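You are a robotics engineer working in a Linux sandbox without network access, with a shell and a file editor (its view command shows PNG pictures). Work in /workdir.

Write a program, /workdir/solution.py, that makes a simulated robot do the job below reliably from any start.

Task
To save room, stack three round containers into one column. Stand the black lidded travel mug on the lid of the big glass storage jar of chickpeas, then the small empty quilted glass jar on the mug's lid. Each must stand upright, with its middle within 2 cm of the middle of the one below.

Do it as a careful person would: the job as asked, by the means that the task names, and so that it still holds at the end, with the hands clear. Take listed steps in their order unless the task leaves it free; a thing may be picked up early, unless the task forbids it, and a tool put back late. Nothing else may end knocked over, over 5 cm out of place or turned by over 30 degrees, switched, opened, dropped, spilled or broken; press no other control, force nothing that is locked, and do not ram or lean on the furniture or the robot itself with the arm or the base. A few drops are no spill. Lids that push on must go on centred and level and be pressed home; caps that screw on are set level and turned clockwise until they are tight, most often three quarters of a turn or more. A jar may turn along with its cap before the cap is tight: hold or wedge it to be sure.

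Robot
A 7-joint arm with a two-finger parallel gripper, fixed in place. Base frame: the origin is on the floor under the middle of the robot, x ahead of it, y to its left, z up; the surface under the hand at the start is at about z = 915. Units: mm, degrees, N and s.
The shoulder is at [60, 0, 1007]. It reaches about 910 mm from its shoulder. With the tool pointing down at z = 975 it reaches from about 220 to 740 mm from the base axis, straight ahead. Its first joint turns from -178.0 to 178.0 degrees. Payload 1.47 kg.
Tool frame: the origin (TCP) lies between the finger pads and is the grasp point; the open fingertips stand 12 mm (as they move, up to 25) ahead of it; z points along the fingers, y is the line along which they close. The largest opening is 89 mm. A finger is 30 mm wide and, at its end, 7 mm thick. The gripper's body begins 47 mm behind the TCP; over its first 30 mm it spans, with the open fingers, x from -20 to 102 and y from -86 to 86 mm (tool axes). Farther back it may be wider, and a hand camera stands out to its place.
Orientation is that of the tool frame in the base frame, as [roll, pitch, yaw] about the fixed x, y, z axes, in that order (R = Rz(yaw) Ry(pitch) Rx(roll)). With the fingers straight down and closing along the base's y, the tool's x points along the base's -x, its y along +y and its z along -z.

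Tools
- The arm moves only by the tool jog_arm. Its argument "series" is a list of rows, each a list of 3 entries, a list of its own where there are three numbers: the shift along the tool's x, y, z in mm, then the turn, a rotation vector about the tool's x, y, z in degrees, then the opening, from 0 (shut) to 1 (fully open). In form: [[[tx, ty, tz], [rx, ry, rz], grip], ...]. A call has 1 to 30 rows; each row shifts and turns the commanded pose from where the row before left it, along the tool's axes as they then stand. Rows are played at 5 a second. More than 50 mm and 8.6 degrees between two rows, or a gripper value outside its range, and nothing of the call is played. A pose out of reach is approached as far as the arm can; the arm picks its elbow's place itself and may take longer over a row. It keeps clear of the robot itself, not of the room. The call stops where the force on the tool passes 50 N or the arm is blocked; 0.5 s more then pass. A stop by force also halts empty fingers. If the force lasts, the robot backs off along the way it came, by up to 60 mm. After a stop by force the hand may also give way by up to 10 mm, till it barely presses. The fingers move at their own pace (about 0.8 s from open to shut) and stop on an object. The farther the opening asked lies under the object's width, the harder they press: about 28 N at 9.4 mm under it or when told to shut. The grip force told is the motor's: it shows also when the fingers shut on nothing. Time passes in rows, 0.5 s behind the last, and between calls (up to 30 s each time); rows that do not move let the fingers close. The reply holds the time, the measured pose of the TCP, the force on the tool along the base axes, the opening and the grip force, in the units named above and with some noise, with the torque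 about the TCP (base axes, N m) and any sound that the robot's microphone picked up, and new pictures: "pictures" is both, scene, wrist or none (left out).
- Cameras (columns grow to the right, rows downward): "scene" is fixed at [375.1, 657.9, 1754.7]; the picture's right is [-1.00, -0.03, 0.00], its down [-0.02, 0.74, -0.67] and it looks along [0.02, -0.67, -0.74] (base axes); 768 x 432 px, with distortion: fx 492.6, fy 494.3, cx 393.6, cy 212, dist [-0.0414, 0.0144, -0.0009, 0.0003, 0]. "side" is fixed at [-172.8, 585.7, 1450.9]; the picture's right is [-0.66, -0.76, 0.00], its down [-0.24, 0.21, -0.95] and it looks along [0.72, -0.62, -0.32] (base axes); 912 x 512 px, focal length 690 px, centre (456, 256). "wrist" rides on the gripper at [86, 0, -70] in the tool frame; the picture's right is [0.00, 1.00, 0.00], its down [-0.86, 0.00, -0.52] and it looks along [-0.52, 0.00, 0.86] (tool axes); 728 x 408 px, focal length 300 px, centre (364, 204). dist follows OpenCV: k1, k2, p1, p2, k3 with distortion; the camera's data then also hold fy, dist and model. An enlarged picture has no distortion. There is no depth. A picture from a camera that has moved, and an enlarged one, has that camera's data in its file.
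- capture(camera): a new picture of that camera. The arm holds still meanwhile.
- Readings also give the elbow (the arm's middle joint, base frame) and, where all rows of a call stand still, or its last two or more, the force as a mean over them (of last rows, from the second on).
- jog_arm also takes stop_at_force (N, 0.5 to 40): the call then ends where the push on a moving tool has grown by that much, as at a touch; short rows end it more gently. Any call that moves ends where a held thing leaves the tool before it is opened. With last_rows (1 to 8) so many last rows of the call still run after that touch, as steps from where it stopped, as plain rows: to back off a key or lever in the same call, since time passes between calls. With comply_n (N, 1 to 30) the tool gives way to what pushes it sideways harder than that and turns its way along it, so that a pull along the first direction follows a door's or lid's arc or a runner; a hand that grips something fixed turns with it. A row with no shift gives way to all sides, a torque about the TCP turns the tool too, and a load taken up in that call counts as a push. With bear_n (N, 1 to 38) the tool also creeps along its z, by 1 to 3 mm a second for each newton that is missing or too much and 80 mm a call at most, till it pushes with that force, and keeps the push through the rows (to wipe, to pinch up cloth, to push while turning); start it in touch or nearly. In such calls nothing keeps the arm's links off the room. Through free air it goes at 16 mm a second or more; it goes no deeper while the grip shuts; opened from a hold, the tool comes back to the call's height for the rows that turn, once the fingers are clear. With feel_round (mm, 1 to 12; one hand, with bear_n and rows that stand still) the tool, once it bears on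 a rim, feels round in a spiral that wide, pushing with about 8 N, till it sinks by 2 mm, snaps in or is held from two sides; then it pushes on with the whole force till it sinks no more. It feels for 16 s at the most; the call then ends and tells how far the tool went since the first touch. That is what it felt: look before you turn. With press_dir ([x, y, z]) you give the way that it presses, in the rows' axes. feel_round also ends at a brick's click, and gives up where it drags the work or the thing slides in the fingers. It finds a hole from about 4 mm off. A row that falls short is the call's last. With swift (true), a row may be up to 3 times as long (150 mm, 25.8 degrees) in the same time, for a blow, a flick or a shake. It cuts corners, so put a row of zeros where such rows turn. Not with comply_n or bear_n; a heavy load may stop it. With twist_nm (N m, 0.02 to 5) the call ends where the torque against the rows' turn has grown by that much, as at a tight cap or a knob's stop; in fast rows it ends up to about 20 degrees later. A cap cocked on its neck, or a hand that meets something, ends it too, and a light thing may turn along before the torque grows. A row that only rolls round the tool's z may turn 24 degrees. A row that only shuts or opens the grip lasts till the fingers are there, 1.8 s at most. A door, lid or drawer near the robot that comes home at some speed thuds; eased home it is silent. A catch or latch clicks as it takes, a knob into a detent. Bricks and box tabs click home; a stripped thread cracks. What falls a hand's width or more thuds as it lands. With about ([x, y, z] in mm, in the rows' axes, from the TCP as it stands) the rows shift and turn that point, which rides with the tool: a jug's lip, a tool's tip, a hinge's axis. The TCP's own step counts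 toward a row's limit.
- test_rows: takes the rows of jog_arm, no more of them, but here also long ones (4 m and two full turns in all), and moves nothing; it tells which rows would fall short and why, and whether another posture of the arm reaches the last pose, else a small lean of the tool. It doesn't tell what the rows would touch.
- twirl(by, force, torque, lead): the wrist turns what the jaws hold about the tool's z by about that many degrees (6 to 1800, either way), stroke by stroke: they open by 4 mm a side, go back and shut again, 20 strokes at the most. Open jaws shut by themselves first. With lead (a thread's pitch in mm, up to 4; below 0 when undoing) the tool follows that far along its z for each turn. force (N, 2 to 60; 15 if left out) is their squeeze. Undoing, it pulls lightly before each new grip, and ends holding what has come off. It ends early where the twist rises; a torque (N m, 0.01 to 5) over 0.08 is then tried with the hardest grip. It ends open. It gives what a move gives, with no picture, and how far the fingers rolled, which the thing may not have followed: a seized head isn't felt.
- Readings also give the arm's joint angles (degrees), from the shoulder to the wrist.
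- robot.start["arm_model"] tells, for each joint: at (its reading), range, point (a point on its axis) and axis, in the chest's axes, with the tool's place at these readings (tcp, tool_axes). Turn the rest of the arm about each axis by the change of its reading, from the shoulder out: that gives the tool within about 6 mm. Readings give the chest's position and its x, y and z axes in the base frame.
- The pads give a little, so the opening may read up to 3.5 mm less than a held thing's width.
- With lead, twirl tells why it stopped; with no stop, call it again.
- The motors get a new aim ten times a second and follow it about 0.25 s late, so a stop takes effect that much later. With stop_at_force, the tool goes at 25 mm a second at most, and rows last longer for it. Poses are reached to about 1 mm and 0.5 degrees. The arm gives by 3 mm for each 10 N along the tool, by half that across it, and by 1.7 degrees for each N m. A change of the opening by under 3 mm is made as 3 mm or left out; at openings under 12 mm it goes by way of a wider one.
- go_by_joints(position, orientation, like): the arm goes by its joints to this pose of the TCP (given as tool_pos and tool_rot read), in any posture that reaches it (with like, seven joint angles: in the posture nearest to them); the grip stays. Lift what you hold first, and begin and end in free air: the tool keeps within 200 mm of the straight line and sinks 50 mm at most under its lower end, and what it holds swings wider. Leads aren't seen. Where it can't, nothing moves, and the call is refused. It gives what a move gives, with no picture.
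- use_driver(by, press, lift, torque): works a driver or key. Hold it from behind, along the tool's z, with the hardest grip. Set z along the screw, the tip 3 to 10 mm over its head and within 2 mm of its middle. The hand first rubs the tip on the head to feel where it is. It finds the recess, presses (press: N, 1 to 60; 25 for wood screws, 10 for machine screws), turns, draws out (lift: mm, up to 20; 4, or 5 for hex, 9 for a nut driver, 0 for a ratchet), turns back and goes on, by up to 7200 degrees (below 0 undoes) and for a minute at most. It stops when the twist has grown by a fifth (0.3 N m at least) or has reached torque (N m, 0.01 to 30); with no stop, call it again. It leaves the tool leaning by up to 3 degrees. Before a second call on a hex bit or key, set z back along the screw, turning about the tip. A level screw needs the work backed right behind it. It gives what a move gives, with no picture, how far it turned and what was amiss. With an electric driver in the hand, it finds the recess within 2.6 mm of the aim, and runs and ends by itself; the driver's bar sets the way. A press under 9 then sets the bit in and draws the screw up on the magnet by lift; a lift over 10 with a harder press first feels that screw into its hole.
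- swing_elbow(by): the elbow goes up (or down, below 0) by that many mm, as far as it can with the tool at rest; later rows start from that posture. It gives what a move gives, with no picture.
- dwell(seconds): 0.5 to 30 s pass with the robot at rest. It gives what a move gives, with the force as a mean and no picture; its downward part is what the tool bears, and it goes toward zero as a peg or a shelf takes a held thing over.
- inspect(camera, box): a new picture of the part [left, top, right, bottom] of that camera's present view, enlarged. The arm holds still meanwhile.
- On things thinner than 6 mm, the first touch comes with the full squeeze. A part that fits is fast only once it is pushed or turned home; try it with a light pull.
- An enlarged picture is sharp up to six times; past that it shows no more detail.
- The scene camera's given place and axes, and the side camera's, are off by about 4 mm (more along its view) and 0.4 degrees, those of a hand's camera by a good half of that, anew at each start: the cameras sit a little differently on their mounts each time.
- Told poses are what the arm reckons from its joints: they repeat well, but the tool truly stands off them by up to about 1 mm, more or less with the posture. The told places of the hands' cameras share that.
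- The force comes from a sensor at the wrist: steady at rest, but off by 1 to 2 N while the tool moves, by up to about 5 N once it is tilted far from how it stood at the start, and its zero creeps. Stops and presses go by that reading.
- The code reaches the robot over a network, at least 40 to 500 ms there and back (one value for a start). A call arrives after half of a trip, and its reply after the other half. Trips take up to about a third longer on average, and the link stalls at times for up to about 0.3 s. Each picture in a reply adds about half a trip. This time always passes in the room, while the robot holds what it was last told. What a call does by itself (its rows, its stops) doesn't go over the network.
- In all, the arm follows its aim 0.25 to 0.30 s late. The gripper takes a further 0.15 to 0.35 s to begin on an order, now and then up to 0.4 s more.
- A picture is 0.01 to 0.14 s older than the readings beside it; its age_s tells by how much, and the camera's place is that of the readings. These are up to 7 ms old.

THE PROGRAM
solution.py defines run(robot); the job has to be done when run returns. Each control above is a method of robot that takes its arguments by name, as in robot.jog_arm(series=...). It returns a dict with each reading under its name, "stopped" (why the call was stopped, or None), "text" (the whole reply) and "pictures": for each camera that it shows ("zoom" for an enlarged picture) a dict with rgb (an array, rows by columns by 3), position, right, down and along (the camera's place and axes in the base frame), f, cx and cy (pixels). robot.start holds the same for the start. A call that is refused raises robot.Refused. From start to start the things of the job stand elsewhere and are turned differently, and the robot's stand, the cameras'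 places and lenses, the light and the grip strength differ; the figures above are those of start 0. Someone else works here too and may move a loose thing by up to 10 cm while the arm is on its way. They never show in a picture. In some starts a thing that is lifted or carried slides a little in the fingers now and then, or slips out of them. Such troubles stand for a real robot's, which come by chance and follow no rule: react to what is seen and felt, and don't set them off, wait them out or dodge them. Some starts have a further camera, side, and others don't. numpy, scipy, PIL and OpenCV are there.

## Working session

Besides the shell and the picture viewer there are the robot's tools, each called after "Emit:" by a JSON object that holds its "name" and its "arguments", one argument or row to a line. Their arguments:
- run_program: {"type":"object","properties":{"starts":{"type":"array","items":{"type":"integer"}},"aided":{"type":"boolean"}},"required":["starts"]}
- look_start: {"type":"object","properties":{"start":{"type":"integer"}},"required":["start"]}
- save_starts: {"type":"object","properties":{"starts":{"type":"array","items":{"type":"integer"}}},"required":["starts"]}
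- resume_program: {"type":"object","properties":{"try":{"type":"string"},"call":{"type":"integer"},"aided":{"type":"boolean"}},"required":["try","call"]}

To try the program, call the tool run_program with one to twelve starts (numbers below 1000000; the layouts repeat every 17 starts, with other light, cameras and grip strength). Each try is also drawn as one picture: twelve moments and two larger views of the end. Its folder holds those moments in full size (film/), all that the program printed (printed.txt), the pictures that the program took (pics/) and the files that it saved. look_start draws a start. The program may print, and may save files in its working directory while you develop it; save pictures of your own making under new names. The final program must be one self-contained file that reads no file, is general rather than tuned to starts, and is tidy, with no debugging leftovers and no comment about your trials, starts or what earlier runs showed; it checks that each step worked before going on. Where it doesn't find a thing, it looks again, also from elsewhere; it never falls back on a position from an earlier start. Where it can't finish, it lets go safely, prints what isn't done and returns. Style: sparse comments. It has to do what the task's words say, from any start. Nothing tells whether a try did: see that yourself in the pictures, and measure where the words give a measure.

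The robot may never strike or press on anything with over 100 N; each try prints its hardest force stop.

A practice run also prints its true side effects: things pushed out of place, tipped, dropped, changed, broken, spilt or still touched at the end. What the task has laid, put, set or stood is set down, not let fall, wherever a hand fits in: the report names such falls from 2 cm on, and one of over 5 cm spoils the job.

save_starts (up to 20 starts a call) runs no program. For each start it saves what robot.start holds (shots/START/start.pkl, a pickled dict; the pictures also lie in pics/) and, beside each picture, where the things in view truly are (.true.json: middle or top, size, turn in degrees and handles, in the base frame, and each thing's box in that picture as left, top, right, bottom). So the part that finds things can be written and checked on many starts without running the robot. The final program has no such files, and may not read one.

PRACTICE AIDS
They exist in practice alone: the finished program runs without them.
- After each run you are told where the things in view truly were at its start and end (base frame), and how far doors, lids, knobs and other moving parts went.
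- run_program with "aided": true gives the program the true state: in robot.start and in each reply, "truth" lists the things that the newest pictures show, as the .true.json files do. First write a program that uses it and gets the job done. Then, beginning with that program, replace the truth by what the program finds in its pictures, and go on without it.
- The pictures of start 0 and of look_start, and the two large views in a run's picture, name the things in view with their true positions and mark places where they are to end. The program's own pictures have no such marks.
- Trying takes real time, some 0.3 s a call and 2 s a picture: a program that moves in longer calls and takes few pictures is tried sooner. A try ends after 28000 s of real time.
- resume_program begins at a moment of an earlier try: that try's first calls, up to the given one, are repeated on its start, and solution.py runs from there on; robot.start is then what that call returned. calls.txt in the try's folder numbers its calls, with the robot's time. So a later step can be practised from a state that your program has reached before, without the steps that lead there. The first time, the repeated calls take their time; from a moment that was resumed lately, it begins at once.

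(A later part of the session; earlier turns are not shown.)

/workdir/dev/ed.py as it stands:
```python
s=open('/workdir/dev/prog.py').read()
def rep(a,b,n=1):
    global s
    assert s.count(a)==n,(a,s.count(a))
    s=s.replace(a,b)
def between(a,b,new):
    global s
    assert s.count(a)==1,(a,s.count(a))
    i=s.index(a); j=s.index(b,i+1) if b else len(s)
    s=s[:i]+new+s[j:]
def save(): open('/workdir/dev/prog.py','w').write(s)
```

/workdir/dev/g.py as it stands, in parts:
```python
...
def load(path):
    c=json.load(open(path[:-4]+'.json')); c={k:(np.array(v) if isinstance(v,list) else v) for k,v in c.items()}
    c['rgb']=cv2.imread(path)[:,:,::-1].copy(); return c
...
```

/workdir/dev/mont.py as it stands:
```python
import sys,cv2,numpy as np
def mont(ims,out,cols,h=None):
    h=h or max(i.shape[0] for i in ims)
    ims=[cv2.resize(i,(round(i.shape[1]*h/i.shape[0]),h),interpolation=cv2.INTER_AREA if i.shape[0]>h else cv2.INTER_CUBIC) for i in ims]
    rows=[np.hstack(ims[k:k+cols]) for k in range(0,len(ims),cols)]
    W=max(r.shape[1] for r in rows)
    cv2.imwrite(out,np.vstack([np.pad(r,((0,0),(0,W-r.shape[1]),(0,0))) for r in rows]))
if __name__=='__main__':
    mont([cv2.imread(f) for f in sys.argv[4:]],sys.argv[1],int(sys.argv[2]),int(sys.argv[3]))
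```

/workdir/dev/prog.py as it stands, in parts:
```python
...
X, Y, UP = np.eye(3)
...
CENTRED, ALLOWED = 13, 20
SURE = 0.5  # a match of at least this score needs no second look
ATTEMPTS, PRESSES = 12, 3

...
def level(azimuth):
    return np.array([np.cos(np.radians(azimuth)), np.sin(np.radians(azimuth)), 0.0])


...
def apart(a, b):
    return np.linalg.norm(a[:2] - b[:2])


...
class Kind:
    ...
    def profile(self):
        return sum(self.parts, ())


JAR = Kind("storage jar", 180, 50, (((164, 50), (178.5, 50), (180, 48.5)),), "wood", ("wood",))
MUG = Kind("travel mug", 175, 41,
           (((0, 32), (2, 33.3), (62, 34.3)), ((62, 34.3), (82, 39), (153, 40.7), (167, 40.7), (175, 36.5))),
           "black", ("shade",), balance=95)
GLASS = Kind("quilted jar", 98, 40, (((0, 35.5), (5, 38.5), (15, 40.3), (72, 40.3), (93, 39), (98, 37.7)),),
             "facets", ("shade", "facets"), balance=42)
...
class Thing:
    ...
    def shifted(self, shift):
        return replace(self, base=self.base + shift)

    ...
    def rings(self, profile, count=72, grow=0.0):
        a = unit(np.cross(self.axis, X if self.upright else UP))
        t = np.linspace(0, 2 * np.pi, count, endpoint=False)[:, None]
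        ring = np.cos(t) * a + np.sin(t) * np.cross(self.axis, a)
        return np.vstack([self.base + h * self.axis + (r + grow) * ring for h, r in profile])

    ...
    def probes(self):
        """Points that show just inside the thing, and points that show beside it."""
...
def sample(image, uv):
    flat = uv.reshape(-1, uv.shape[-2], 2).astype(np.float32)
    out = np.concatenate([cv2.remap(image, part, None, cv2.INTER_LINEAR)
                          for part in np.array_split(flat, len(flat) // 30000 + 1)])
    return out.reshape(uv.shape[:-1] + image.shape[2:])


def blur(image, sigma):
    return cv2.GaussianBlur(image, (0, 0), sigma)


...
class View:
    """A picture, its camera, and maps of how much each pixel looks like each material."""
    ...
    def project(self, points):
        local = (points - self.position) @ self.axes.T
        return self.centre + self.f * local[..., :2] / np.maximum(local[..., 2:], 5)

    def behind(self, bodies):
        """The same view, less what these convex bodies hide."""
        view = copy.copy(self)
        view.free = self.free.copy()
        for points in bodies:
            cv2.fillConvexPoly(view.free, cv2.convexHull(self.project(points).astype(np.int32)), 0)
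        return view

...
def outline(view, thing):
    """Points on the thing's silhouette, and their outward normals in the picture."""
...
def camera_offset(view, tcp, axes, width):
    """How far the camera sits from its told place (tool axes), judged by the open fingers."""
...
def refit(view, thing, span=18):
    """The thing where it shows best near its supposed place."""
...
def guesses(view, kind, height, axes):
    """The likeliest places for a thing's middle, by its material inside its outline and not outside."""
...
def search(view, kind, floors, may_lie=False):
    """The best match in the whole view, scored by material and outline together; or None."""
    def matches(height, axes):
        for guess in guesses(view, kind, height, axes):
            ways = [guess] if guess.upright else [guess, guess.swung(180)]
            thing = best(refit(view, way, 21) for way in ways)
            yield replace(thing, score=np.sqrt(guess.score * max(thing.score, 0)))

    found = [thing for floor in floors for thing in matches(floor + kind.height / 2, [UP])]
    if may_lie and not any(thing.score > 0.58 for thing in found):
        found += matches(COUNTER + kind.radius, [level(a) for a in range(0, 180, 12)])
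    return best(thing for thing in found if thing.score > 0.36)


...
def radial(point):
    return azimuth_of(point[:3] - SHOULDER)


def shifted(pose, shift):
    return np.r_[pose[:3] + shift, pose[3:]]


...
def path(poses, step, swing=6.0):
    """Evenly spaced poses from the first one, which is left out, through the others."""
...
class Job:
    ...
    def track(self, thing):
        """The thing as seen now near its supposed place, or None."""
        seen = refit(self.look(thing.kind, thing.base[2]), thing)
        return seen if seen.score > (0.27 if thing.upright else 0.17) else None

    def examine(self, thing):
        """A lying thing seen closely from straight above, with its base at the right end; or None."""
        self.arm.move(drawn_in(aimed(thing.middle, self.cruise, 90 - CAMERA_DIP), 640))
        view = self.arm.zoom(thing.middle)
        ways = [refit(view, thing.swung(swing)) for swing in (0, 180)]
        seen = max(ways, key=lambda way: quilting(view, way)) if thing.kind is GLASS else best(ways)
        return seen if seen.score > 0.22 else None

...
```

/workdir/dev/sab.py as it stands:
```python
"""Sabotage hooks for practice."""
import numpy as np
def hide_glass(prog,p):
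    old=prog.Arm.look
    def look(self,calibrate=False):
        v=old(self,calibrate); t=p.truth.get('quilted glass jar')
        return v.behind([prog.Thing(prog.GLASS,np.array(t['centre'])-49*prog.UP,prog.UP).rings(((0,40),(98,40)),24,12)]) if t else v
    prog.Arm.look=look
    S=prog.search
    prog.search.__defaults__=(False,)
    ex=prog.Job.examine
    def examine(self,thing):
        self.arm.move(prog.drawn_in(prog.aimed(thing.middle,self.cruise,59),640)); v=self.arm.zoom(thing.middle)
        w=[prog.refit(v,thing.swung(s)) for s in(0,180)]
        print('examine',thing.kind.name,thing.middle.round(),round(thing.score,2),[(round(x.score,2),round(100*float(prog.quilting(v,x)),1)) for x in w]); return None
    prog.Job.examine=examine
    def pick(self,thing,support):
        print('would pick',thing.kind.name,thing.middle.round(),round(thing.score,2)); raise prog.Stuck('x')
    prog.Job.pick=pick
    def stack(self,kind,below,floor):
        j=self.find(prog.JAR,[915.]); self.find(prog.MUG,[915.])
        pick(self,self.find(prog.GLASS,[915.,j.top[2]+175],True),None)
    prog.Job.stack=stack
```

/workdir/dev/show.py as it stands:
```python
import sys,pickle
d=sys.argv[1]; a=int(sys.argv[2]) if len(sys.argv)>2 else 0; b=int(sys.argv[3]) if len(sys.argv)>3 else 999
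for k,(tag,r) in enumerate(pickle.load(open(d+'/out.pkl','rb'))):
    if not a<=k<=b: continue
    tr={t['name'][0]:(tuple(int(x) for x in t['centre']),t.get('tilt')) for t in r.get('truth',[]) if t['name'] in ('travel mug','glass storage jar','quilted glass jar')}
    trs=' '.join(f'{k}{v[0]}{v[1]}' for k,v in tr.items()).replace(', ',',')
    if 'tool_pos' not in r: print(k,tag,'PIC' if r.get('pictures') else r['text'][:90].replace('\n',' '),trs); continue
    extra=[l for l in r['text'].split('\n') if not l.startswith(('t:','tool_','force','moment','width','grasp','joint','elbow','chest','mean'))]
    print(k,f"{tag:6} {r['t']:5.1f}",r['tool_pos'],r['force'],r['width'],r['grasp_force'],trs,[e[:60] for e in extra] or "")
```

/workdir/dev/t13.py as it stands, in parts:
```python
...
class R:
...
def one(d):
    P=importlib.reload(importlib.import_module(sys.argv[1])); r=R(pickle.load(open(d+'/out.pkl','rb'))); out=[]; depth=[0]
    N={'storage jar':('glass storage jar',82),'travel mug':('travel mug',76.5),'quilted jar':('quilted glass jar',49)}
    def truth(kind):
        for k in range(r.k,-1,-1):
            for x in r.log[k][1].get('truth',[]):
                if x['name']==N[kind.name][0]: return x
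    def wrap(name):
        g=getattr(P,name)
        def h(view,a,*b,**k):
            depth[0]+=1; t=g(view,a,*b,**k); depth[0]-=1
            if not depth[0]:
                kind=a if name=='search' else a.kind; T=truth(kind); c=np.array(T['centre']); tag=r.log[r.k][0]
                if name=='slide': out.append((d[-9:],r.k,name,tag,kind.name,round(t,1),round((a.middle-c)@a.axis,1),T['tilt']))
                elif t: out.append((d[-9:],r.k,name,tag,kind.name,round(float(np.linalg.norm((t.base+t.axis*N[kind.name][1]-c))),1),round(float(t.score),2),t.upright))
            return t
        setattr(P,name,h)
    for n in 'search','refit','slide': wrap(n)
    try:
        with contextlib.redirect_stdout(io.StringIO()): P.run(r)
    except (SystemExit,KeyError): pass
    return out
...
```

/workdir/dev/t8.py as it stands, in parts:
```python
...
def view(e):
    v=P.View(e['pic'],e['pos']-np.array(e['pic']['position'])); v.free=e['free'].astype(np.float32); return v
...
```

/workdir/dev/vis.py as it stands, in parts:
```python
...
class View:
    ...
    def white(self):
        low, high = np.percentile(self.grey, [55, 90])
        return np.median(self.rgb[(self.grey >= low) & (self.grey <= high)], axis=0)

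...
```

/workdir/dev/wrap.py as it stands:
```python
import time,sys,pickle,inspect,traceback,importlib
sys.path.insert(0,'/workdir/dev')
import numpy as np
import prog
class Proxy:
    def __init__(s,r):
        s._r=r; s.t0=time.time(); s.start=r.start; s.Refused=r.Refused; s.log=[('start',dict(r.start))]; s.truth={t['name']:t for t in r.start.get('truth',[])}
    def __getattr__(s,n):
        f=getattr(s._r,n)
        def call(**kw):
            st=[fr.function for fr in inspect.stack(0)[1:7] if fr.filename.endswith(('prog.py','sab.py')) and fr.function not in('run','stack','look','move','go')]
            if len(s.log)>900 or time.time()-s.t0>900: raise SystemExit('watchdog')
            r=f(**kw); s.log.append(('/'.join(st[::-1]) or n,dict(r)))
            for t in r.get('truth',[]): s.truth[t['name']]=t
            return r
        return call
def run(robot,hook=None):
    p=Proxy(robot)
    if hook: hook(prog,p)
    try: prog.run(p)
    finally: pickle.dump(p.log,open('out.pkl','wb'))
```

```bash
cd /workdir/dev; python show.py ../runs/049_start325 0 75 | awk '{print $1,$2,$3,$4,$5,$6}' | tr '\n' ';' | cut -c1-3000; echo; sed -i "s/for n in 'search','refit','slide'/for n in 'search','refit'/; s/Pool(4)/Pool(2)/" t13.py; time python t13.py prog '047_*' '048_*' '049_*' | cut -c1-330
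```

```text
0 start 0.0 [313.7, 63.4, 1280.0];1 unfold 6.7 [313.8, 63.7, 1279.8];2 unfold 9.1 [350.0, -0.7, 1330.1];3 unfold 10.6 [350.0, 0.1, 1330.0];4 find/spot PIC t(516,251,991)0 g(510,-57,997)0 q(611,-388,964)0;5 find/spot PIC t(516,251,991)0 g(510,-57,997)0 q(611,-388,964)0;6 pick/choose_plan/reaches every row is in;7 pick/choose_plan/reaches every row is in;8 pick 13.5 [349.8, 0.1, 1330.1];9 pick 17.0 [416.4, 270.6, 1330.9];10 pick 19.8 [417.1, 268.8, 1048.3];11 pick/track PIC t(516,251,991)0 g(510,-57,997)0 q(611,-388,964)0;12 pick 21.4 [456.3, 263.6, 1049.5];13 pick/track PIC t(516,251,991)0 g(510,-57,997)0 q(611,-388,964)0;14 pick 25.0 [515.4, 250.7, 1048.5];15 pick/fingers/stay 27.0 [514.9, 251.2, 1048.5];16 pick 30.6 [514.8, 251.1, 1179.2];17 pick/withdraw 32.8 [415.9, 269.2, 1328.4];18 place/sight 34.0 [439.1, 239.0, 1292.4];19 place/sight/track PIC t(440,239,1235)0 g(510,-57,997)0 q(611,-388,964)0;20 place 37.4 [510.9, -53.8, 1292.0];21 place/set_down 40.1 [510.0, -54.9, 1252.2];22 place/set_down 46.9 [510.0, -54.5, 1229.6];23 place/release/fingers/stay 48.4 [510.0, -54.5, 1229.5];24 place/release 49.6 [510.2, -54.5, 1225.6];25 place/release/fingers/stay 51.4 [510.2, -54.6, 1225.5];26 place/release 53.8 [463.2, 4.9, 1225.0];27 place/track PIC t(510,-56,1171)0 g(510,-57,997)0 q(611,-388,964)0;28 place 57.2 [367.1, -37.4, 1330.1];29 find/spot PIC t(510,-56,1171)0 g(510,-57,997)0 q(611,-388,964)0;30 find/spot PIC t(510,-56,1171)0 g(510,-57,997)0 q(611,-388,964)0;31 find/spot 63.5 [498.9, -314.9, 1330.4];32 find/spot PIC t(510,-56,1171)0 g(510,-57,997)0 q(611,-388,964)0;33 find/spot 69.8 [358.7, 1.0, 1330.3];34 find/spot PIC t(510,-56,1171)0 g(510,-57,997)0 q(611,-388,964)0;35 find/spot 75.7 [498.4, -315.6, 1328.3];36 find/spot PIC t(510,-56,1171)0 g(510,-57,997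)0 q(611,-388,964)0;37 find/spot 80.3 [377.3, -187.4, 1330.2];38 find/spot PIC t(510,-56,1171)0 g(510,-57,997)0 q(611,-388,964)0;39 find/spot 84.7 [501.6, -311.9, 1329.9];40 find/spot PIC t(510,-56,1171)0 g(510,-57,997)0 q(611,-388,964)0;41 find/spot 92.1 [377.5, 188.2, 1329.9];42 find/spot PIC t(510,-56,1171)0 g(510,-57,997)0 q(611,-388,964)0;43 find/spot 97.5 [521.6, -100.0, 1329.5];44 find/spot PIC t(510,-56,1171)0 g(510,-57,997)0 q(611,-388,964)0;45 pick/choose_plan/reaches every row is in;46 pick/choose_plan/reaches every row is in;47 pick 101.8 [521.2, -100.1, 1330.4];48 pick 104.2 [517.1, -321.8, 1390.1];49 pick 107.2 [560.0, -350.7, 1066.3];50 pick/track PIC t(510,-56,1171)0 g(510,-57,997)0 q(611,-388,964)0;51 pick 108.8 [579.2, -366.0, 1035.9];52 pick/track PIC t(510,-56,1171)0 g(510,-57,997)0 q(611,-388,964)0;53 pick 112.5 [610.7, -388.7, 989.2];54 pick/fingers/stay 114.8 [611.0, -388.1, 989.2];55 pick 118.4 [611.0, -387.3, 1120.4];56 pick/held_well PIC t(510,-56,1171)0 g(510,-57,997)0 q(611,-387,1095)0;57 pick/withdraw 121.7 [517.8, -322.4, 1389.3];58 place/sight 123.6 [429.0, -244.2, 1390.5];59 place/sight/track PIC t(510,-56,1171)0 g(510,-57,997)0 q(429,-243,1364)0;60 place/held

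('refit', 'find/examine/zoom', 'quilted jar') 2 err [1.6 1.9] low scores [0.34, 0.38] false []
('refit', 'pick/track', 'quilted jar') 85 err [1.  2.7] low scores [0.41, 0.42, 0.43, 0.5, 0.5] false [('_start321', 37, 16.0, 0.09), ('_start311', 42, 78.4, 0.08), ('_start313', 37, 75.7, 0.07), ('_start331', 38, 72.6, 0.06)]
('refit', 'pick/track', 'travel mug') 72 err [2.2 6. ] low scores [0.42, 0.44, 0.45, 0.45, 0.46] false []
('refit', 'place/sight/track', 'storage jar') 36 err [2.6 6.3] low scores [0.31, 0.38, 0.45, 0.54, 0.54] false []
('refit', 'place/sight/track', 'travel mug') 36 err [1.6 5.1] low scores [0.54, 0.56, 0.57, 0.58, 0.58] false []
('refit', 'place/track', 'quilted jar') 36 err [0.9 3.8] low scores [0.45, 0.5, 0.52, 0.55, 0.56] false []
('refit', 'place/track', 'travel mug') 36 err [2.3 5.1] low scores [0.35, 0.37, 0.38, 0.38, 0.39] false []
('search', 'find/spot', 'quilted jar') 60 err [1.9 6.9] low scores [0.4, 0.42, 0.42, 0.42, 0.43] false [('_start325', 34, 16.2, 0.45), ('_start325', 30, 17.7, 0.42)]
('search', 'find/spot', 'storage jar') 36 err [1.6 5.2] low scores [0.71, 0.72, 0.72, 0.73, 0.74] false []
('search', 'find/spot', 'travel mug') 86 err [1.4 7. ] low scores [0.54, 0.55, 0.55, 0.56, 0.57] false [('_start308', 42, 239.6, 0.43)]
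real	1m30.946s
user	2m46.326s
sys	0m5.800s
```

```bash
cd /workdir/dev; cat > t22.py <<'EOF'
import sys,glob,t13
from multiprocessing import Pool
sys.argv=[sys.argv[0],'prog']+sys.argv[1:]
if __name__=='__main__':
    with Pool(2) as p: O=sum(p.map(t13.one,[d for a in sys.argv[2:] for d in sorted(glob.glob('../runs/'+a))]),[])
    for o in O:
        if o[5]<12 and (o[5]>4.8 or (o[6]<.44 and o[3]!='place/track') or (o[2]=='search' and o[6]<.5)): print(*o)
EOF
python t22.py '047_*' '048_*' '049_*'; python t12.py ../runs/049_start325 30 44 search
```

```text
_start301 11 refit pick/track travel mug 6.0 0.61 True
_start301 13 refit pick/track travel mug 5.2 0.55 True
_start301 19 refit place/sight/track storage jar 6.3 0.65 True
_start301 28 refit place/track travel mug 5.1 0.49 True
_start301 42 search find/spot travel mug 7.0 0.68 True
_start301 43 search find/spot quilted jar 5.9 0.64 True
_start301 58 refit place/sight/track travel mug 5.1 0.57 True
_start303 31 search find/spot quilted jar 4.7 0.42 True
_start304 20 refit place/sight/track storage jar 2.5 0.31 True
_start308 31 search find/spot quilted jar 0.7 0.49 True
_start308 51 refit pick/track quilted jar 1.5 0.41 True
_start310 19 refit place/sight/track storage jar 2.4 0.38 True
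_start310 31 search find/spot quilted jar 6.9 0.4 True
_start316 5 search find/spot travel mug 6.2 0.74 True
_start319 5 search find/spot storage jar 5.2 0.72 True
_start325 32 search find/spot quilted jar 1.8 0.44 True
_start325 36 search find/spot quilted jar 1.5 0.42 True
_start325 38 search find/spot quilted jar 2.0 0.43 True
_start325 40 search find/spot quilted jar 1.4 0.45 True
_start328 84 refit find/examine/zoom quilted jar 1.9 0.38 False
_start328 84 refit find/examine/zoom quilted jar 1.4 0.34 False
_start328 93 refit pick/track quilted jar 0.3 0.42 False
_start328 95 refit pick/track quilted jar 0.5 0.43 False
_start330 12 refit pick/track travel mug 2.2 0.42 True
_start333 30 search find/spot quilted jar 3.0 0.48 True
_start333 32 search find/spot quilted jar 3.4 0.42 True
30 search quilted jar (array([  8., -13.]), -58, 0.42)
32 search quilted jar (array([ 1.4, -1. ]), 'up', 0.44)
34 search quilted jar (array([  6.1, -12. ]), -62, 0.45)
36 search quilted jar (array([ 1.3, -0.8]), 'up', 0.42)
38 search quilted jar (array([ 1.4, -1.3]), 'up', 0.43)
40 search quilted jar (array([ 1.1, -0.9]), 'up', 0.45)
42 search quilted jar None
44 search quilted jar (array([ 0.8, -0.3]), 'up', 0.52)
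Done: the travel mug stands on the storage jar, 2 mm off its middle.
Done: the quilted jar stands on the travel mug, 1 mm off its middle.
```

View /tmp/v.png

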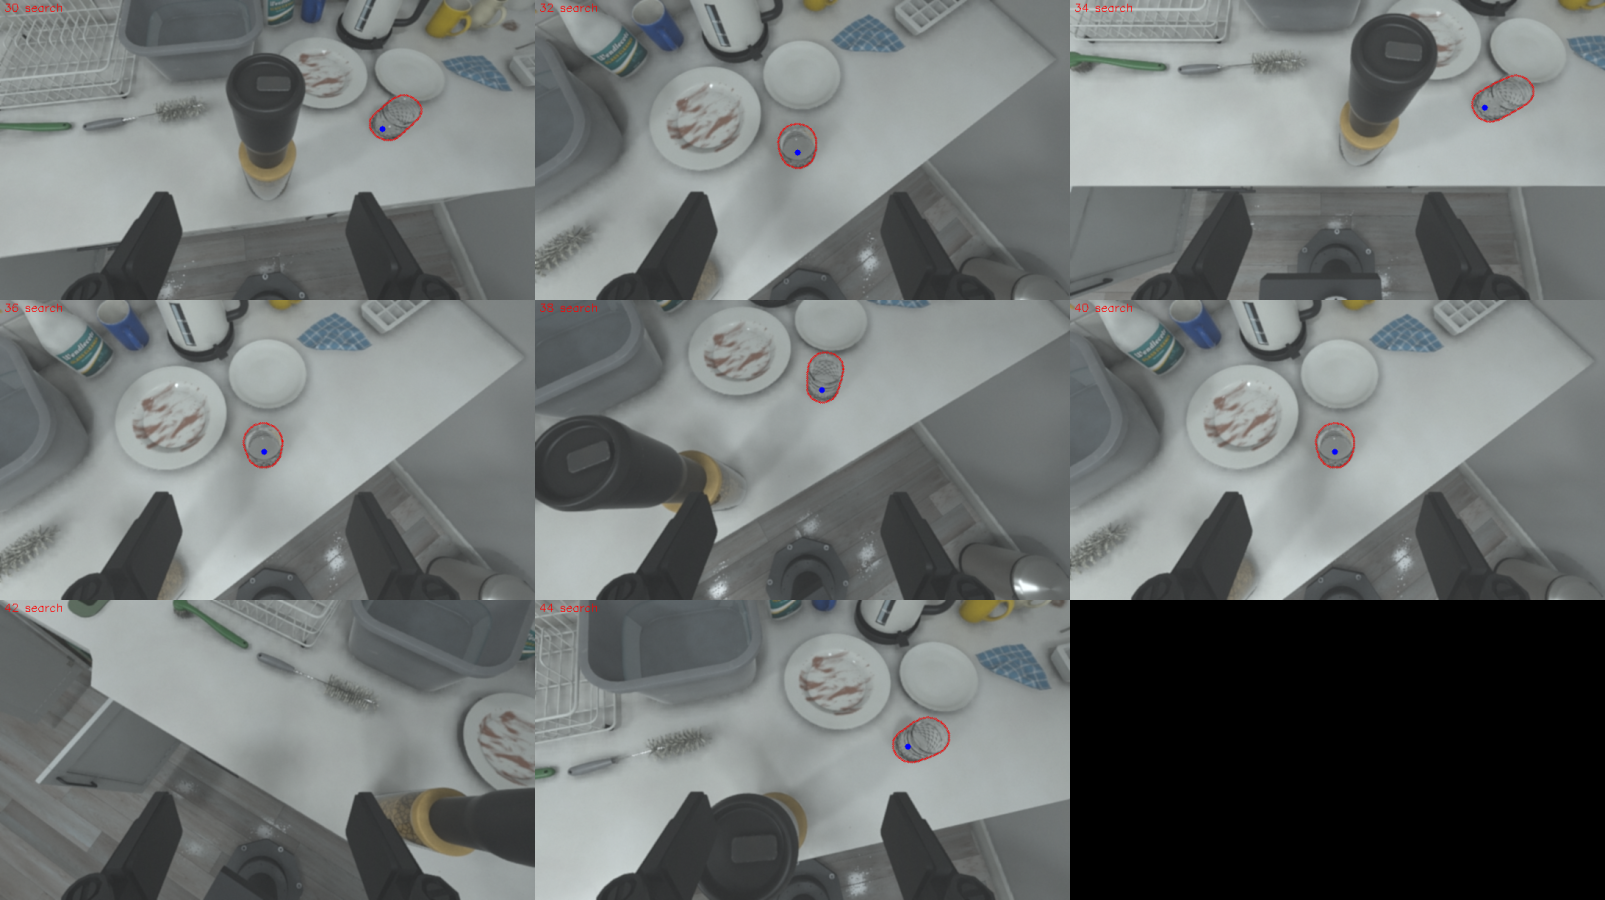

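```bash
cd /workdir/dev; cat > t23.py <<'EOF'
import sys,glob,pickle,numpy as np,prog
from prog import *
from t18h import hulls
out={}
for f in sorted(glob.glob('../runs/*/out.pkl')):
    run=f.split('/')[2]; st=run.split('_')[1]
    if st in out or run[:3] in('002','003'): continue
    log=pickle.load(open(f,'rb'))
    if not isinstance(log,list) or any(len(e)!=2 for e in log): continue
    last=None; truth={}; off=np.zeros(3); done=0; L=[]
    for k,(tag,r) in enumerate(log):
        if 'tool_pos' in r: last=r
        for t in r.get('truth',[]): truth[t['name']]=t
        p=(r.get('pictures') or {}).get('wrist')
        if p is None or last is None or 'quilted glass jar' not in truth or k==0 or last['width']<86 or last['tool_pos'][2]<1290: continue
        axes=Rotation.from_euler('xyz',last['tool_rot'],degrees=True).as_matrix(); pos=np.array(last['tool_pos'])
        g=truth['quilted glass jar']; c=np.array(g['centre'])
        if g.get('tilt',0)>3 or c[2]>1000: continue
        if not done:
            o,s=camera_offset(View(p),pos,axes,last['width']); done=1
            if s>.3: off=o
        bodies=hulls(pos,axes,last['width'])
        for n,kind,h in ('travel mug',MUG,76.5),('glass storage jar',JAR,82):
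            if n in truth: bodies.append(Thing(kind,np.array(truth[n]['centre'])-h*UP,UP).rings(((0,kind.profile[0][1]),*kind.profile),24,2))
        v=View(p,axes@off).behind(bodies)
        t=Thing(GLASS,c-49*UP,UP)
        if sample(v.free,v.project(t.probes()[0])[None]).mean()<.9: continue
        if len(L)<2: L.append(dict(pic=p,off=axes@off,bodies=bodies,c=c,k=k,run=run))
    if L: out[st]=L
pickle.dump(out,open('far.pkl','wb')); print(len(out))
EOF
cat > t18h.py <<'EOF'
import numpy as np
def hulls(pos,axes,w):
    finger = np.array([(x, w / 2 + y, z) for x in (-18, 18) for y, z in ((-2, 15), (11, 15), (-3, -30), (22, -30), (-15, -47), (45, -47))])
    return [pos + (finger * [1, side, 1]) @ axes.T for side in (-1, 1)]
EOF
python t23.py; cat > t24.py <<'EOF'
import pickle,numpy as np,prog
from prog import *
np.set_printoptions(precision=2,suppress=True,linewidth=200)
D=pickle.load(open('far.pkl','rb')); R=[]
for st,L in D.items():
    for o in L:
        v=View(o['pic'],o['off']).behind(o['bodies'])
        G=guesses(v,GLASS,964,[UP]); T=[g for g in G if apart(g.middle,o['c'])<25]; F=[g for g in G if apart(g.middle,o['c'])>60]
        gs=T[0].score if T else 0; es=refit(v,Thing(GLASS,o['c']-49*UP,UP),21).score
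        fs=max([np.sqrt(g.score*max(refit(v,g,21).score,0)) for g in F],default=0)
        lap=np.percentile(np.abs(cv2.Laplacian(blur(v.grey,.6),cv2.CV_32F)),99)/v.white.mean()
        R.append((gs,es,np.sqrt(gs*es),fs,lap,st,o['k']))
R.sort()
for r in R[:14]: print(np.array(r[:5]),*r[5:])
A=np.array([r[:5] for r in R]); print(len(A)); print(np.percentile(A,[0,5,25,50,95,100],axis=0))
EOF
python t24.py
```

```text
83
[0.38 0.41 0.4  0.29 0.09] start325 5
[0.39 0.41 0.4  0.3  0.09] start325 4
[0.44 0.4  0.42 0.15 0.1 ] start2 2
[0.47 0.35 0.41 0.14 0.1 ] start2 17
[0.48 0.64 0.55 0.23 0.17] start4 19
[0.49 0.58 0.54 0.24 0.18] start0 19
[0.5  0.51 0.5  0.17 0.1 ] start333 5
[0.52 0.51 0.51 0.16 0.1 ] start333 4
[0.52 0.55 0.53 0.17 0.11] start323 6
[0.52 0.62 0.57 0.24 0.16] start14 17
[0.54 0.45 0.49 0.28 0.18] start308 5
[0.54 0.55 0.54 0.23 0.11] start323 5
[0.54 0.61 0.57 0.18 0.16] start9 17
[0.55 0.43 0.48 0.11 0.16] start19 5
165
[[0.38 0.35 0.4  0.1  0.09]
 [0.52 0.44 0.51 0.13 0.1 ]
 [0.61 0.53 0.56 0.16 0.15]
 [0.66 0.59 0.63 0.19 0.18]
 [0.74 0.66 0.68 0.31 0.32]
 [0.74 0.71 0.7  0.34 0.38]]
```

```bash
cd /workdir/dev; python t12.py ../runs/047_start304 20 20 refit | head -1; cp /tmp/v.png /tmp/a.png; python t12.py ../runs/047_start310 19 19 refit | head -1; cp /tmp/v.png /tmp/b.png; python t12.py ../runs/047_start301 19 19 refit | head -1; python - <<'EOF'
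import cv2,numpy as np
ims=[cv2.imread(f'/tmp/{n}.png')[:, :535] for n in 'abv']
cv2.imwrite('/tmp/v2.png',np.hstack(ims))
EOF
```

```text
20 refit storage jar (array([ 2.5, -0. ]), 'up', 0.31)
19 refit storage jar (array([1.5, 1.9]), 'up', 0.38)
19 refit storage jar (array([ 4.1, -4.8]), 'up', 0.65)
```

View /tmp/v2.png

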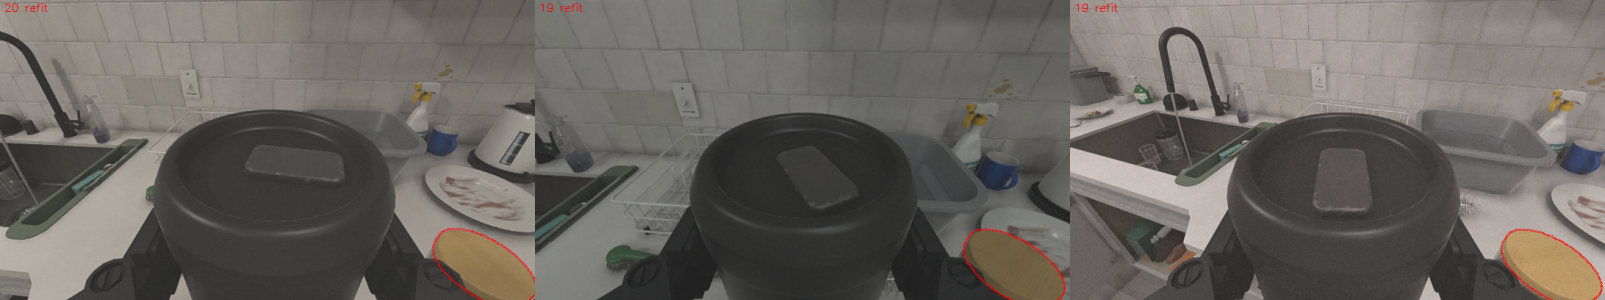

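```bash
cd /workdir/dev; cat > t25.py <<'EOF'
import sys,pickle,numpy as np,cv2,prog,io,contextlib
from prog import *
from t13 import R
ims=[]
for d,k in ('047_start304',20),('047_start310',19):
    r=R(pickle.load(open('../runs/'+d+'/out.pkl','rb'))); F=prog.refit
    def refit(view,thing,*a):
        t=F(view,thing,*a)
        if r.k==k:
            im=np.dstack([view.wood*255,view.wood*255,view.wood*255*view.free]).astype(np.uint8)
            for u in view.project(outline(view,t)[0]): cv2.circle(im,u.astype(int),0,(0,0,255))
            ims.append(cv2.resize(im[270:,520:],None,fx=3,fy=3,interpolation=0)); print(t.score,view.white); raise SystemExit
        return t
    prog.refit=refit
    try: prog.run(r)
    except SystemExit: pass
    prog.refit=F
cv2.imwrite('/tmp/v.png',np.hstack(ims))
EOF
python t25.py
```

```text
0.306914480314956 [143. 136. 128.]
0.38330796412320667 [112. 112. 108.]
```

View /tmp/v.png

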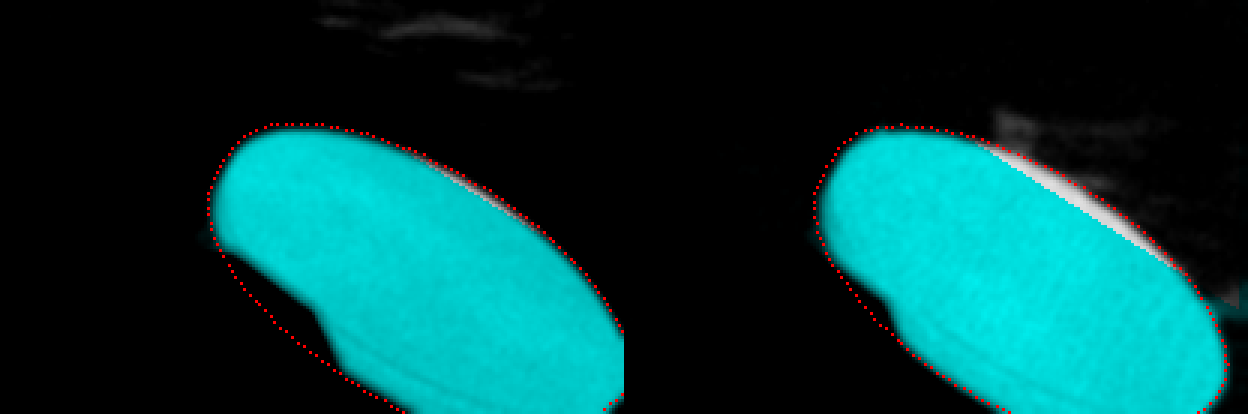

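```bash
cd /workdir/dev; cat > t26.py <<'EOF'
import pickle,numpy as np,cv2
from prog import *
ims=[]
for d,ks in ('047_start304',(4,20)),('047_start301',(19,58)):
    log=pickle.load(open('../runs/'+d+'/out.pkl','rb')); off=None
    for k,(tag,r) in enumerate(log):
        if 'tool_pos' in r: last=r
        p=(r.get('pictures') or {}).get('wrist')
        if p is None or k==0: continue
        axes=Rotation.from_euler('xyz',last['tool_rot'],degrees=True).as_matrix(); pos=np.array(last['tool_pos'])
        if off is None: off,s=camera_offset(View(p),pos,axes,last['width']); print(d,off,s)
        if k not in ks: continue
        v=View(p,axes@off); im=np.clip(p['rgb'][...,::-1]*1.6,0,255).astype(np.uint8).copy(); w=last['width']
        for col,prof,xs in ((0,0,255),((-2, 15), (11, 15), (-3, -30), (22, -30), (-15, -47), (45, -47)),(-18,18)),((0,255,0),((-2, 15), (10, 15), (-3, -30), (19, -30), (-15, -47), (19, -47)),(-18,18)):
            finger=np.array([(x,w/2+y,z) for x in xs for y,z in prof])
            for side in -1,1: cv2.polylines(im,[cv2.convexHull(v.project(pos+(finger*[1,side,1])@axes.T).astype(np.int32))],True,col,1)
        ims.append(im[200:])
cv2.imwrite('/tmp/v.png',np.vstack([np.hstack(ims[:2]),np.hstack(ims[2:])]))
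EOF
python t26.py
```

```text
047_start304 [-6.06666667 -2.02222222  4.82222222] 0.7478644096670927
047_start301 [-1.24444444 -1.86666667  1.71111111] 0.7003667207329792Traceback (most recent call last):
  File "/workdir/dev/t26.py", line 18, in <module>
    cv2.imwrite('/tmp/v.png',np.vstack([np.hstack(ims[:2]),np.hstack(ims[2:])]))
                             ~~~~~~~~~^^^^^^^^^^^^^^^^^^^^^^^^^^^^^^^^^^^^^^^^^
    return _nx.concatenate(arrs, 0, dtype=dtype, casting=casting)
           ~~~~~~~~~~~~~~~^^^^^^^^^^^^^^^^^^^^^^^^^^^^^^^^^^^^^^^
ValueError: all the input array dimensions except for the concatenation axis must match exactly, but along dimension 1, the array at index 0 has size 1456 and the array at index 1 has size 728
```

View /tmp/v.png

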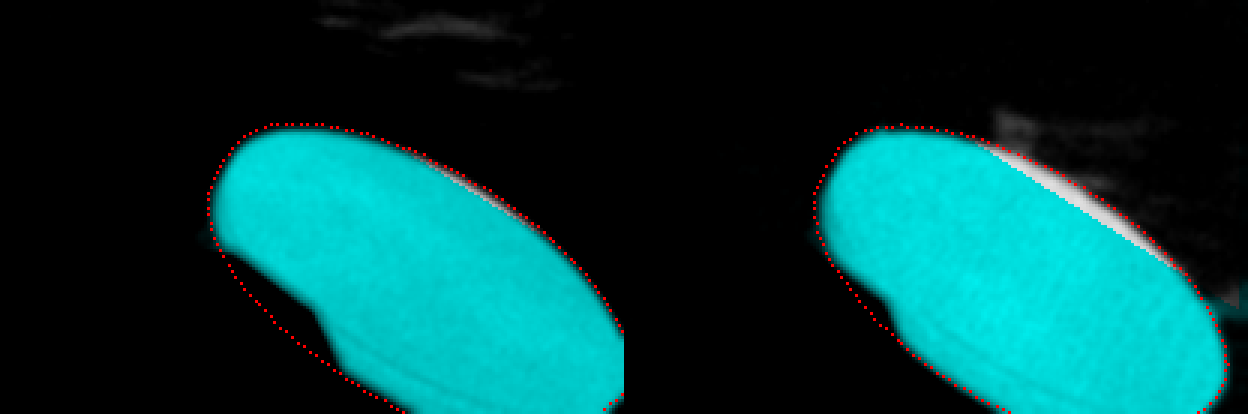

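```bash
cd /workdir/dev; sed -i "s/('047_start304',(4,20))/('047_start304',(5,20))/" t26.py; python t26.py
```

```text
047_start304 [-6.06666667 -2.02222222  4.82222222] 0.7478644096670927
047_start301 [-1.24444444 -1.86666667  1.71111111] 0.7003667207329792
```

View /tmp/v.png

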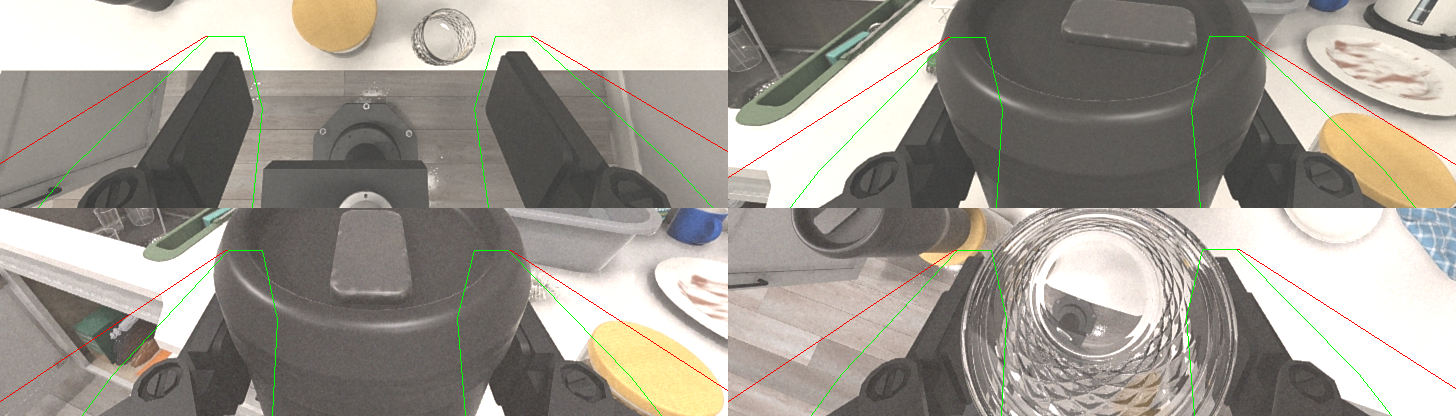

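```bash
cd /workdir/dev; cat > /tmp/e4.py <<'EOF'
import sys; sys.path.insert(0,'/workdir/dev')
from ed import *
rep("((-2, 15), (11, 15), (-3, -30), (22, -30), (-15, -47), (45, -47))","((-2, 15), (10, 15), (-3, -30), (19, -30), (-15, -47), (19, -47))")
save()
EOF
python /tmp/e4.py; python t13.py prog '047_*' '048_*' '049_*' | cut -c1-260
```

```text
('refit', 'pick/track', 'quilted jar') 75 err [1.  2.7] low scores [0.41, 0.5, 0.5, 0.51, 0.52] false [('_start321', 37, 16.0, 0.09), ('_start311', 42, 78.2, 0.07), ('_start313', 37, 75.7, 0.07), ('_start331', 38, 72.6, 0.06)]
('refit', 'pick/track', 'travel mug') 72 err [2.2 5.9] low scores [0.42, 0.44, 0.45, 0.45, 0.46] false []
('refit', 'place/sight/track', 'storage jar') 36 err [2.3 6.1] low scores [0.66, 0.67, 0.68, 0.68, 0.68] false []
('refit', 'place/sight/track', 'travel mug') 34 err [1.6 5. ] low scores [0.57, 0.57, 0.58, 0.58, 0.59] false []
('refit', 'place/track', 'quilted jar') 34 err [0.9 3.6] low scores [0.45, 0.5, 0.52, 0.55, 0.57] false []
('refit', 'place/track', 'travel mug') 36 err [2.4 4.9] low scores [0.34, 0.37, 0.38, 0.38, 0.39] false []
('search', 'find/spot', 'quilted jar') 58 err [ 1.9 10.8] low scores [0.4, 0.41, 0.42, 0.42, 0.42] false [('_start325', 34, 16.2, 0.45), ('_start325', 30, 17.7, 0.42)]
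('search', 'find/spot', 'storage jar') 36 err [1.6 5.2] low scores [0.71, 0.72, 0.72, 0.73, 0.74] false []
('search', 'find/spot', 'travel mug') 83 err [1.4 6.2] low scores [0.54, 0.55, 0.55, 0.57, 0.58] false [('_start308', 42, 239.6, 0.43)]
```

```bash
cd /workdir/dev; time python t13.py prog '043_*' '044_*' '045_*' '040_*' '042_*' '038_*' | cut -c1-260
```

```text
('refit', 'find/examine/zoom', 'quilted jar') 10 err [1.4 2.6] low scores [0.38, 0.4, 0.41, 0.41, 0.43] false []
('refit', 'pick/track', 'quilted jar') 14 err [0.8 2.4] low scores [0.43, 0.49, 0.5, 0.51, 0.51] false []
('refit', 'pick/track', 'travel mug') 12 err [2.1 2.9] low scores [0.51, 0.51, 0.52, 0.57, 0.57] false []
('refit', 'place/sight/track', 'storage jar') 5 err [2.5 3.4] low scores [0.71, 0.72, 0.74, 0.74, 0.76] false []
('refit', 'place/sight/track', 'travel mug') 5 err [1.5 2.9] low scores [0.53, 0.54, 0.55, 0.58, 0.66] false []
('refit', 'place/track', 'quilted jar') 5 err [2.4 4.3] low scores [0.45, 0.51, 0.54, 0.56, 0.65] false []
('refit', 'place/track', 'travel mug') 5 err [2.1 2.6] low scores [0.43, 0.43, 0.43, 0.47, 0.47] false []
('search', 'find/spot', 'quilted jar') 11 err [2.2 5.1] low scores [0.47, 0.53, 0.55, 0.56, 0.58] false [('4_start30', 31, 16.5, 0.43)]
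('search', 'find/spot', 'storage jar') 7 err [1.4 2. ] low scores [0.72, 0.73, 0.77, 0.77, 0.77] false []
('search', 'find/spot', 'travel mug') 13 err [1.2 2.4] low scores [0.55, 0.56, 0.6, 0.66, 0.7] false []
real	0m23.517s
user	0m40.124s
sys	0m1.262s
```

```bash
cd /workdir/dev; cat > /tmp/e5.py <<'EOF'
import sys; sys.path.insert(0,'/workdir/dev')
from ed import *
rep("SURE = 0.5  # a match of at least this score needs no second look\n","FAINT, LIKELY, SURE = 0.22, 0.36, 0.5  # match scores: enough where expected, worth a second look, and needing none\n")
rep("seen.score > (0.27 if thing.upright else 0.17)","seen.score > FAINT")
rep("seen.score > 0.22 else","seen.score > FAINT else")
rep("thing.score > 0.36)","thing.score > LIKELY)")
save()
EOF
python /tmp/e5.py; cat > sab2.py <<'EOF'
import numpy as np
def hook(prog,p):
    old=prog.Job.find; done=set(); rng=np.random.default_rng(int(abs(p.start['tool_pos'][1])*10))
    def find(self,kind,floors,may_lie=False):
        t=old(self,kind,floors,may_lie)
        if kind is not prog.GLASS and kind not in done:
            done.add(kind); a=rng.choice([-1,1])*rng.uniform(60,180); d=rng.uniform(40,100)*prog.level(prog.radial(t.base)+a)
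            print('shift',kind.name,d.round()); t=self.known[kind]=t.shifted(d)
        return t
    prog.Job.find=find
EOF
cat > ../solution.py <<'EOF'
import sys
sys.path.insert(0,'/workdir/dev')
import wrap,sab2
def run(robot): wrap.run(robot,sab2.hook)
EOF
```

```text
(no output)
```

Emit:
{"name": "run_program", "arguments": {
  "starts": [304,306,307,310,319,323],
  "aided": true
}}

```text
start 304: the program ran to its end; ended at 123 s after 71 calls; force stops 0; side effects: none; picture: runs/050_start304/film.png
truly, at the start (base frame, mm): travel mug middle [499.0, 372.0, 991.0], turned -7.0 degrees; glass storage jar middle [435.0, 37.0, 997.0], turned -160.0 degrees; quilted glass jar middle [413.0, -117.0, 964.0], turned -26.0 degrees; lid middle [499.0, 372.0, 1075.0], turned -7.0 degrees; lid middle [435.0, 37.0, 1082.0], turned -160.0 degrees
truly, at the end (base frame, mm): travel mug middle [436.0, 38.0, 1171.0], turned -47.0 degrees; glass storage jar middle [435.0, 37.0, 997.0], turned -160.0 degrees; quilted glass jar middle [438.0, 36.0, 1319.0], turned -46.0 degrees; lid middle [436.0, 38.0, 1255.0], turned -47.0 degrees; lid middle [435.0, 37.0, 1082.0], turned -160.0 degrees
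truly, parts that move: top drawer slides from 0 (shut) to 575 (open) mm: 0 at the start, 0 to 0 on the way, 0 at the end
shift storage jar [ 16. -39.   0.]
shift travel mug [-63. -21.   0.]
The travel mug: it is no longer where it was seen.
Done: the travel mug stands on the storage jar, 1 mm off its middle.
Done: the quilted jar stands on the travel mug, 2 mm off its middle.

start 306: the program ran to its end; ended at 115 s after 70 calls; force stops 0; side effects: none; picture: runs/050_start306/film.png
truly, at the start (base frame, mm): travel mug middle [501.0, 308.0, 991.0], turned -121.0 degrees; glass storage jar middle [486.0, 68.0, 997.0], turned 149.0 degrees; quilted glass jar middle [497.0, -121.0, 964.0], turned 165.0 degrees; lid middle [501.0, 308.0, 1075.0], turned -121.0 degrees; lid middle [486.0, 68.0, 1082.0], turned 149.0 degrees
truly, at the end (base frame, mm): travel mug middle [487.0, 66.0, 1171.0], turned -153.0 degrees; glass storage jar middle [486.0, 68.0, 997.0], turned 149.0 degrees; quilted glass jar middle [487.0, 63.0, 1319.0], turned -171.0 degrees; lid middle [487.0, 66.0, 1255.0], turned -153.0 degrees; lid middle [486.0, 68.0, 1082.0], turned 149.0 degrees
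truly, parts that move: kettle switch turns from 0 (shut) to 14 (open) degrees: 0 at the start, 0 to 0 on the way, 0 at the end
shift storage jar [-43.  -9.   0.]
shift travel mug [-18.  83.   0.]
The travel mug: it is no longer where it was seen.
Done: the travel mug stands on the storage jar, 3 mm off its middle.
Done: the quilted jar stands on the travel mug, 1 mm off its middle.

start 307: the program ran to its end; ended at 117 s after 70 calls; force stops 0; side effects: none; picture: runs/050_start307/film.png
truly, at the start (base frame, mm): travel mug middle [458.0, 302.0, 991.0], turned -15.0 degrees; glass storage jar middle [593.0, -13.0, 997.0], turned 20.0 degrees; quilted glass jar middle [518.0, -335.0, 964.0], turned 13.0 degrees; lid middle [458.0, 302.0, 1075.0], turned -15.0 degrees; lid middle [593.0, -13.0, 1082.0], turned 20.0 degrees
truly, at the end (base frame, mm): travel mug middle [593.0, -11.0, 1171.0], turned -38.0 degrees; glass storage jar middle [593.0, -13.0, 997.0], turned 20.0 degrees; quilted glass jar middle [592.0, -13.0, 1319.0], turned 48.0 degrees; lid middle [593.0, -11.0, 1255.0], turned -38.0 degrees; lid middle [593.0, -13.0, 1082.0], turned 20.0 degrees
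truly, parts that move: top drawer slides from 0 (shut) to 575 (open) mm: 0 at the start, 0 to 0 on the way, 0 at the end; kettle switch turns from 0 (shut) to 14 (open) degrees: 0 at the start, 0 to 0 on the way, 0 at the end
shift storage jar [-91.  -4.   0.]
shift travel mug [ 43. -19.   0.]
The travel mug: it is no longer where it was seen.
Done: the travel mug stands on the storage jar, 4 mm off its middle.
Done: the quilted jar stands on the travel mug, 1 mm off its middle.

start 310: the program ran to its end; ended at 116 s after 70 calls; force stops 0; side effects: none; picture: runs/050_start310/film.png
truly, at the start (base frame, mm): travel mug middle [429.0, 263.0, 991.0], turned -79.0 degrees; glass storage jar middle [583.0, 47.0, 997.0], turned 124.0 degrees; quilted glass jar middle [498.0, -154.0, 964.0], turned 127.0 degrees; lid middle [583.0, 47.0, 1082.0], turned 124.0 degrees
truly, at the end (base frame, mm): travel mug middle [583.0, 50.0, 1171.0], turned -89.0 degrees; glass storage jar middle [583.0, 47.0, 997.0], turned 124.0 degrees; quilted glass jar middle [583.0, 48.0, 1319.0], turned 151.0 degrees; lid middle [583.0, 50.0, 1255.0], turned -89.0 degrees; lid middle [583.0, 47.0, 1082.0], turned 124.0 degrees
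truly, parts that move: spray bottle trigger turns from 0 (shut) to 20 (open) degrees: -0 at the start, -0 to -0 on the way, -0 at the end; kettle switch turns from 0 (shut) to 14 (open) degrees: 0 at the start, 0 to 0 on the way, 0 at the end
shift storage jar [ -4. -93.   0.]
shift travel mug [-80. -23.   0.]
The travel mug: it is no longer where it was seen.
Done: the travel mug stands on the storage jar, 1 mm off its middle.
Done: the quilted jar stands on the travel mug, 2 mm off its middle.

start 319: the program ran to its end; ended at 260 s after 125 calls; force stops 2, the hardest at 74 N; side effects: none; picture: runs/050_start319/film.png
truly, at the start (base frame, mm): travel mug middle [424.0, 248.0, 991.0], turned 24.0 degrees; glass storage jar middle [651.0, -41.0, 997.0], turned 12.0 degrees; quilted glass jar middle [413.0, -51.0, 964.0], turned 151.0 degrees; lid middle [424.0, 248.0, 1075.0], turned 24.0 degrees; lid middle [651.0, -41.0, 1082.0], turned 12.0 degrees
truly, at the end (base frame, mm): travel mug middle [649.0, -38.0, 1171.0], turned 0.0 degrees; glass storage jar middle [651.0, -41.0, 997.0], turned 12.0 degrees; quilted glass jar middle [655.0, -37.0, 1319.0], turned 18.0 degrees; lid middle [649.0, -38.0, 1255.0], turned -1.0 degrees
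truly, parts that move: spray bottle trigger turns from 0 (shut) to 20 (open) degrees: -0 at the start, -0 to -0 on the way, -0 at the end
shift storage jar [-78. -61.   0.]
shift travel mug [ 62. -78.   0.]
The travel mug: the arm was stopped on its way.
The quilted jar: it slid in the fingers.
The quilted jar: it slipped out of the fingers.
Done: the travel mug stands on the storage jar, 6 mm off its middle.
Done: the quilted jar stands on the travel mug, 3 mm off its middle.

start 323: the program ran to its end; ended at 133 s after 82 calls; force stops 0; side effects: none; picture: runs/050_start323/film.png
truly, at the start (base frame, mm): travel mug middle [501.0, 308.0, 991.0], turned -121.0 degrees; glass storage jar middle [486.0, 68.0, 997.0], turned 149.0 degrees; quilted glass jar middle [497.0, -121.0, 964.0], turned 165.0 degrees; lid middle [486.0, 68.0, 1082.0], turned 149.0 degrees; lid middle [501.0, 308.0, 1075.0], turned -121.0 degrees
truly, at the end (base frame, mm): travel mug middle [488.0, 68.0, 1171.0], turned -153.0 degrees; glass storage jar middle [486.0, 68.0, 997.0], turned 149.0 degrees; quilted glass jar middle [489.0, 67.0, 1319.0], turned -171.0 degrees; lid middle [488.0, 68.0, 1255.0], turned -153.0 degrees; lid middle [486.0, 68.0, 1082.0], turned 149.0 degrees
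shift storage jar [-75.  12.   0.]
shift travel mug [-30.  42.   0.]
The travel mug: it is no longer where it was seen.
The quilted jar: it is no longer where it was seen.
Done: the travel mug stands on the storage jar, 1 mm off its middle.
Done: the quilted jar stands on the travel mug, 1 mm off its middle.
```

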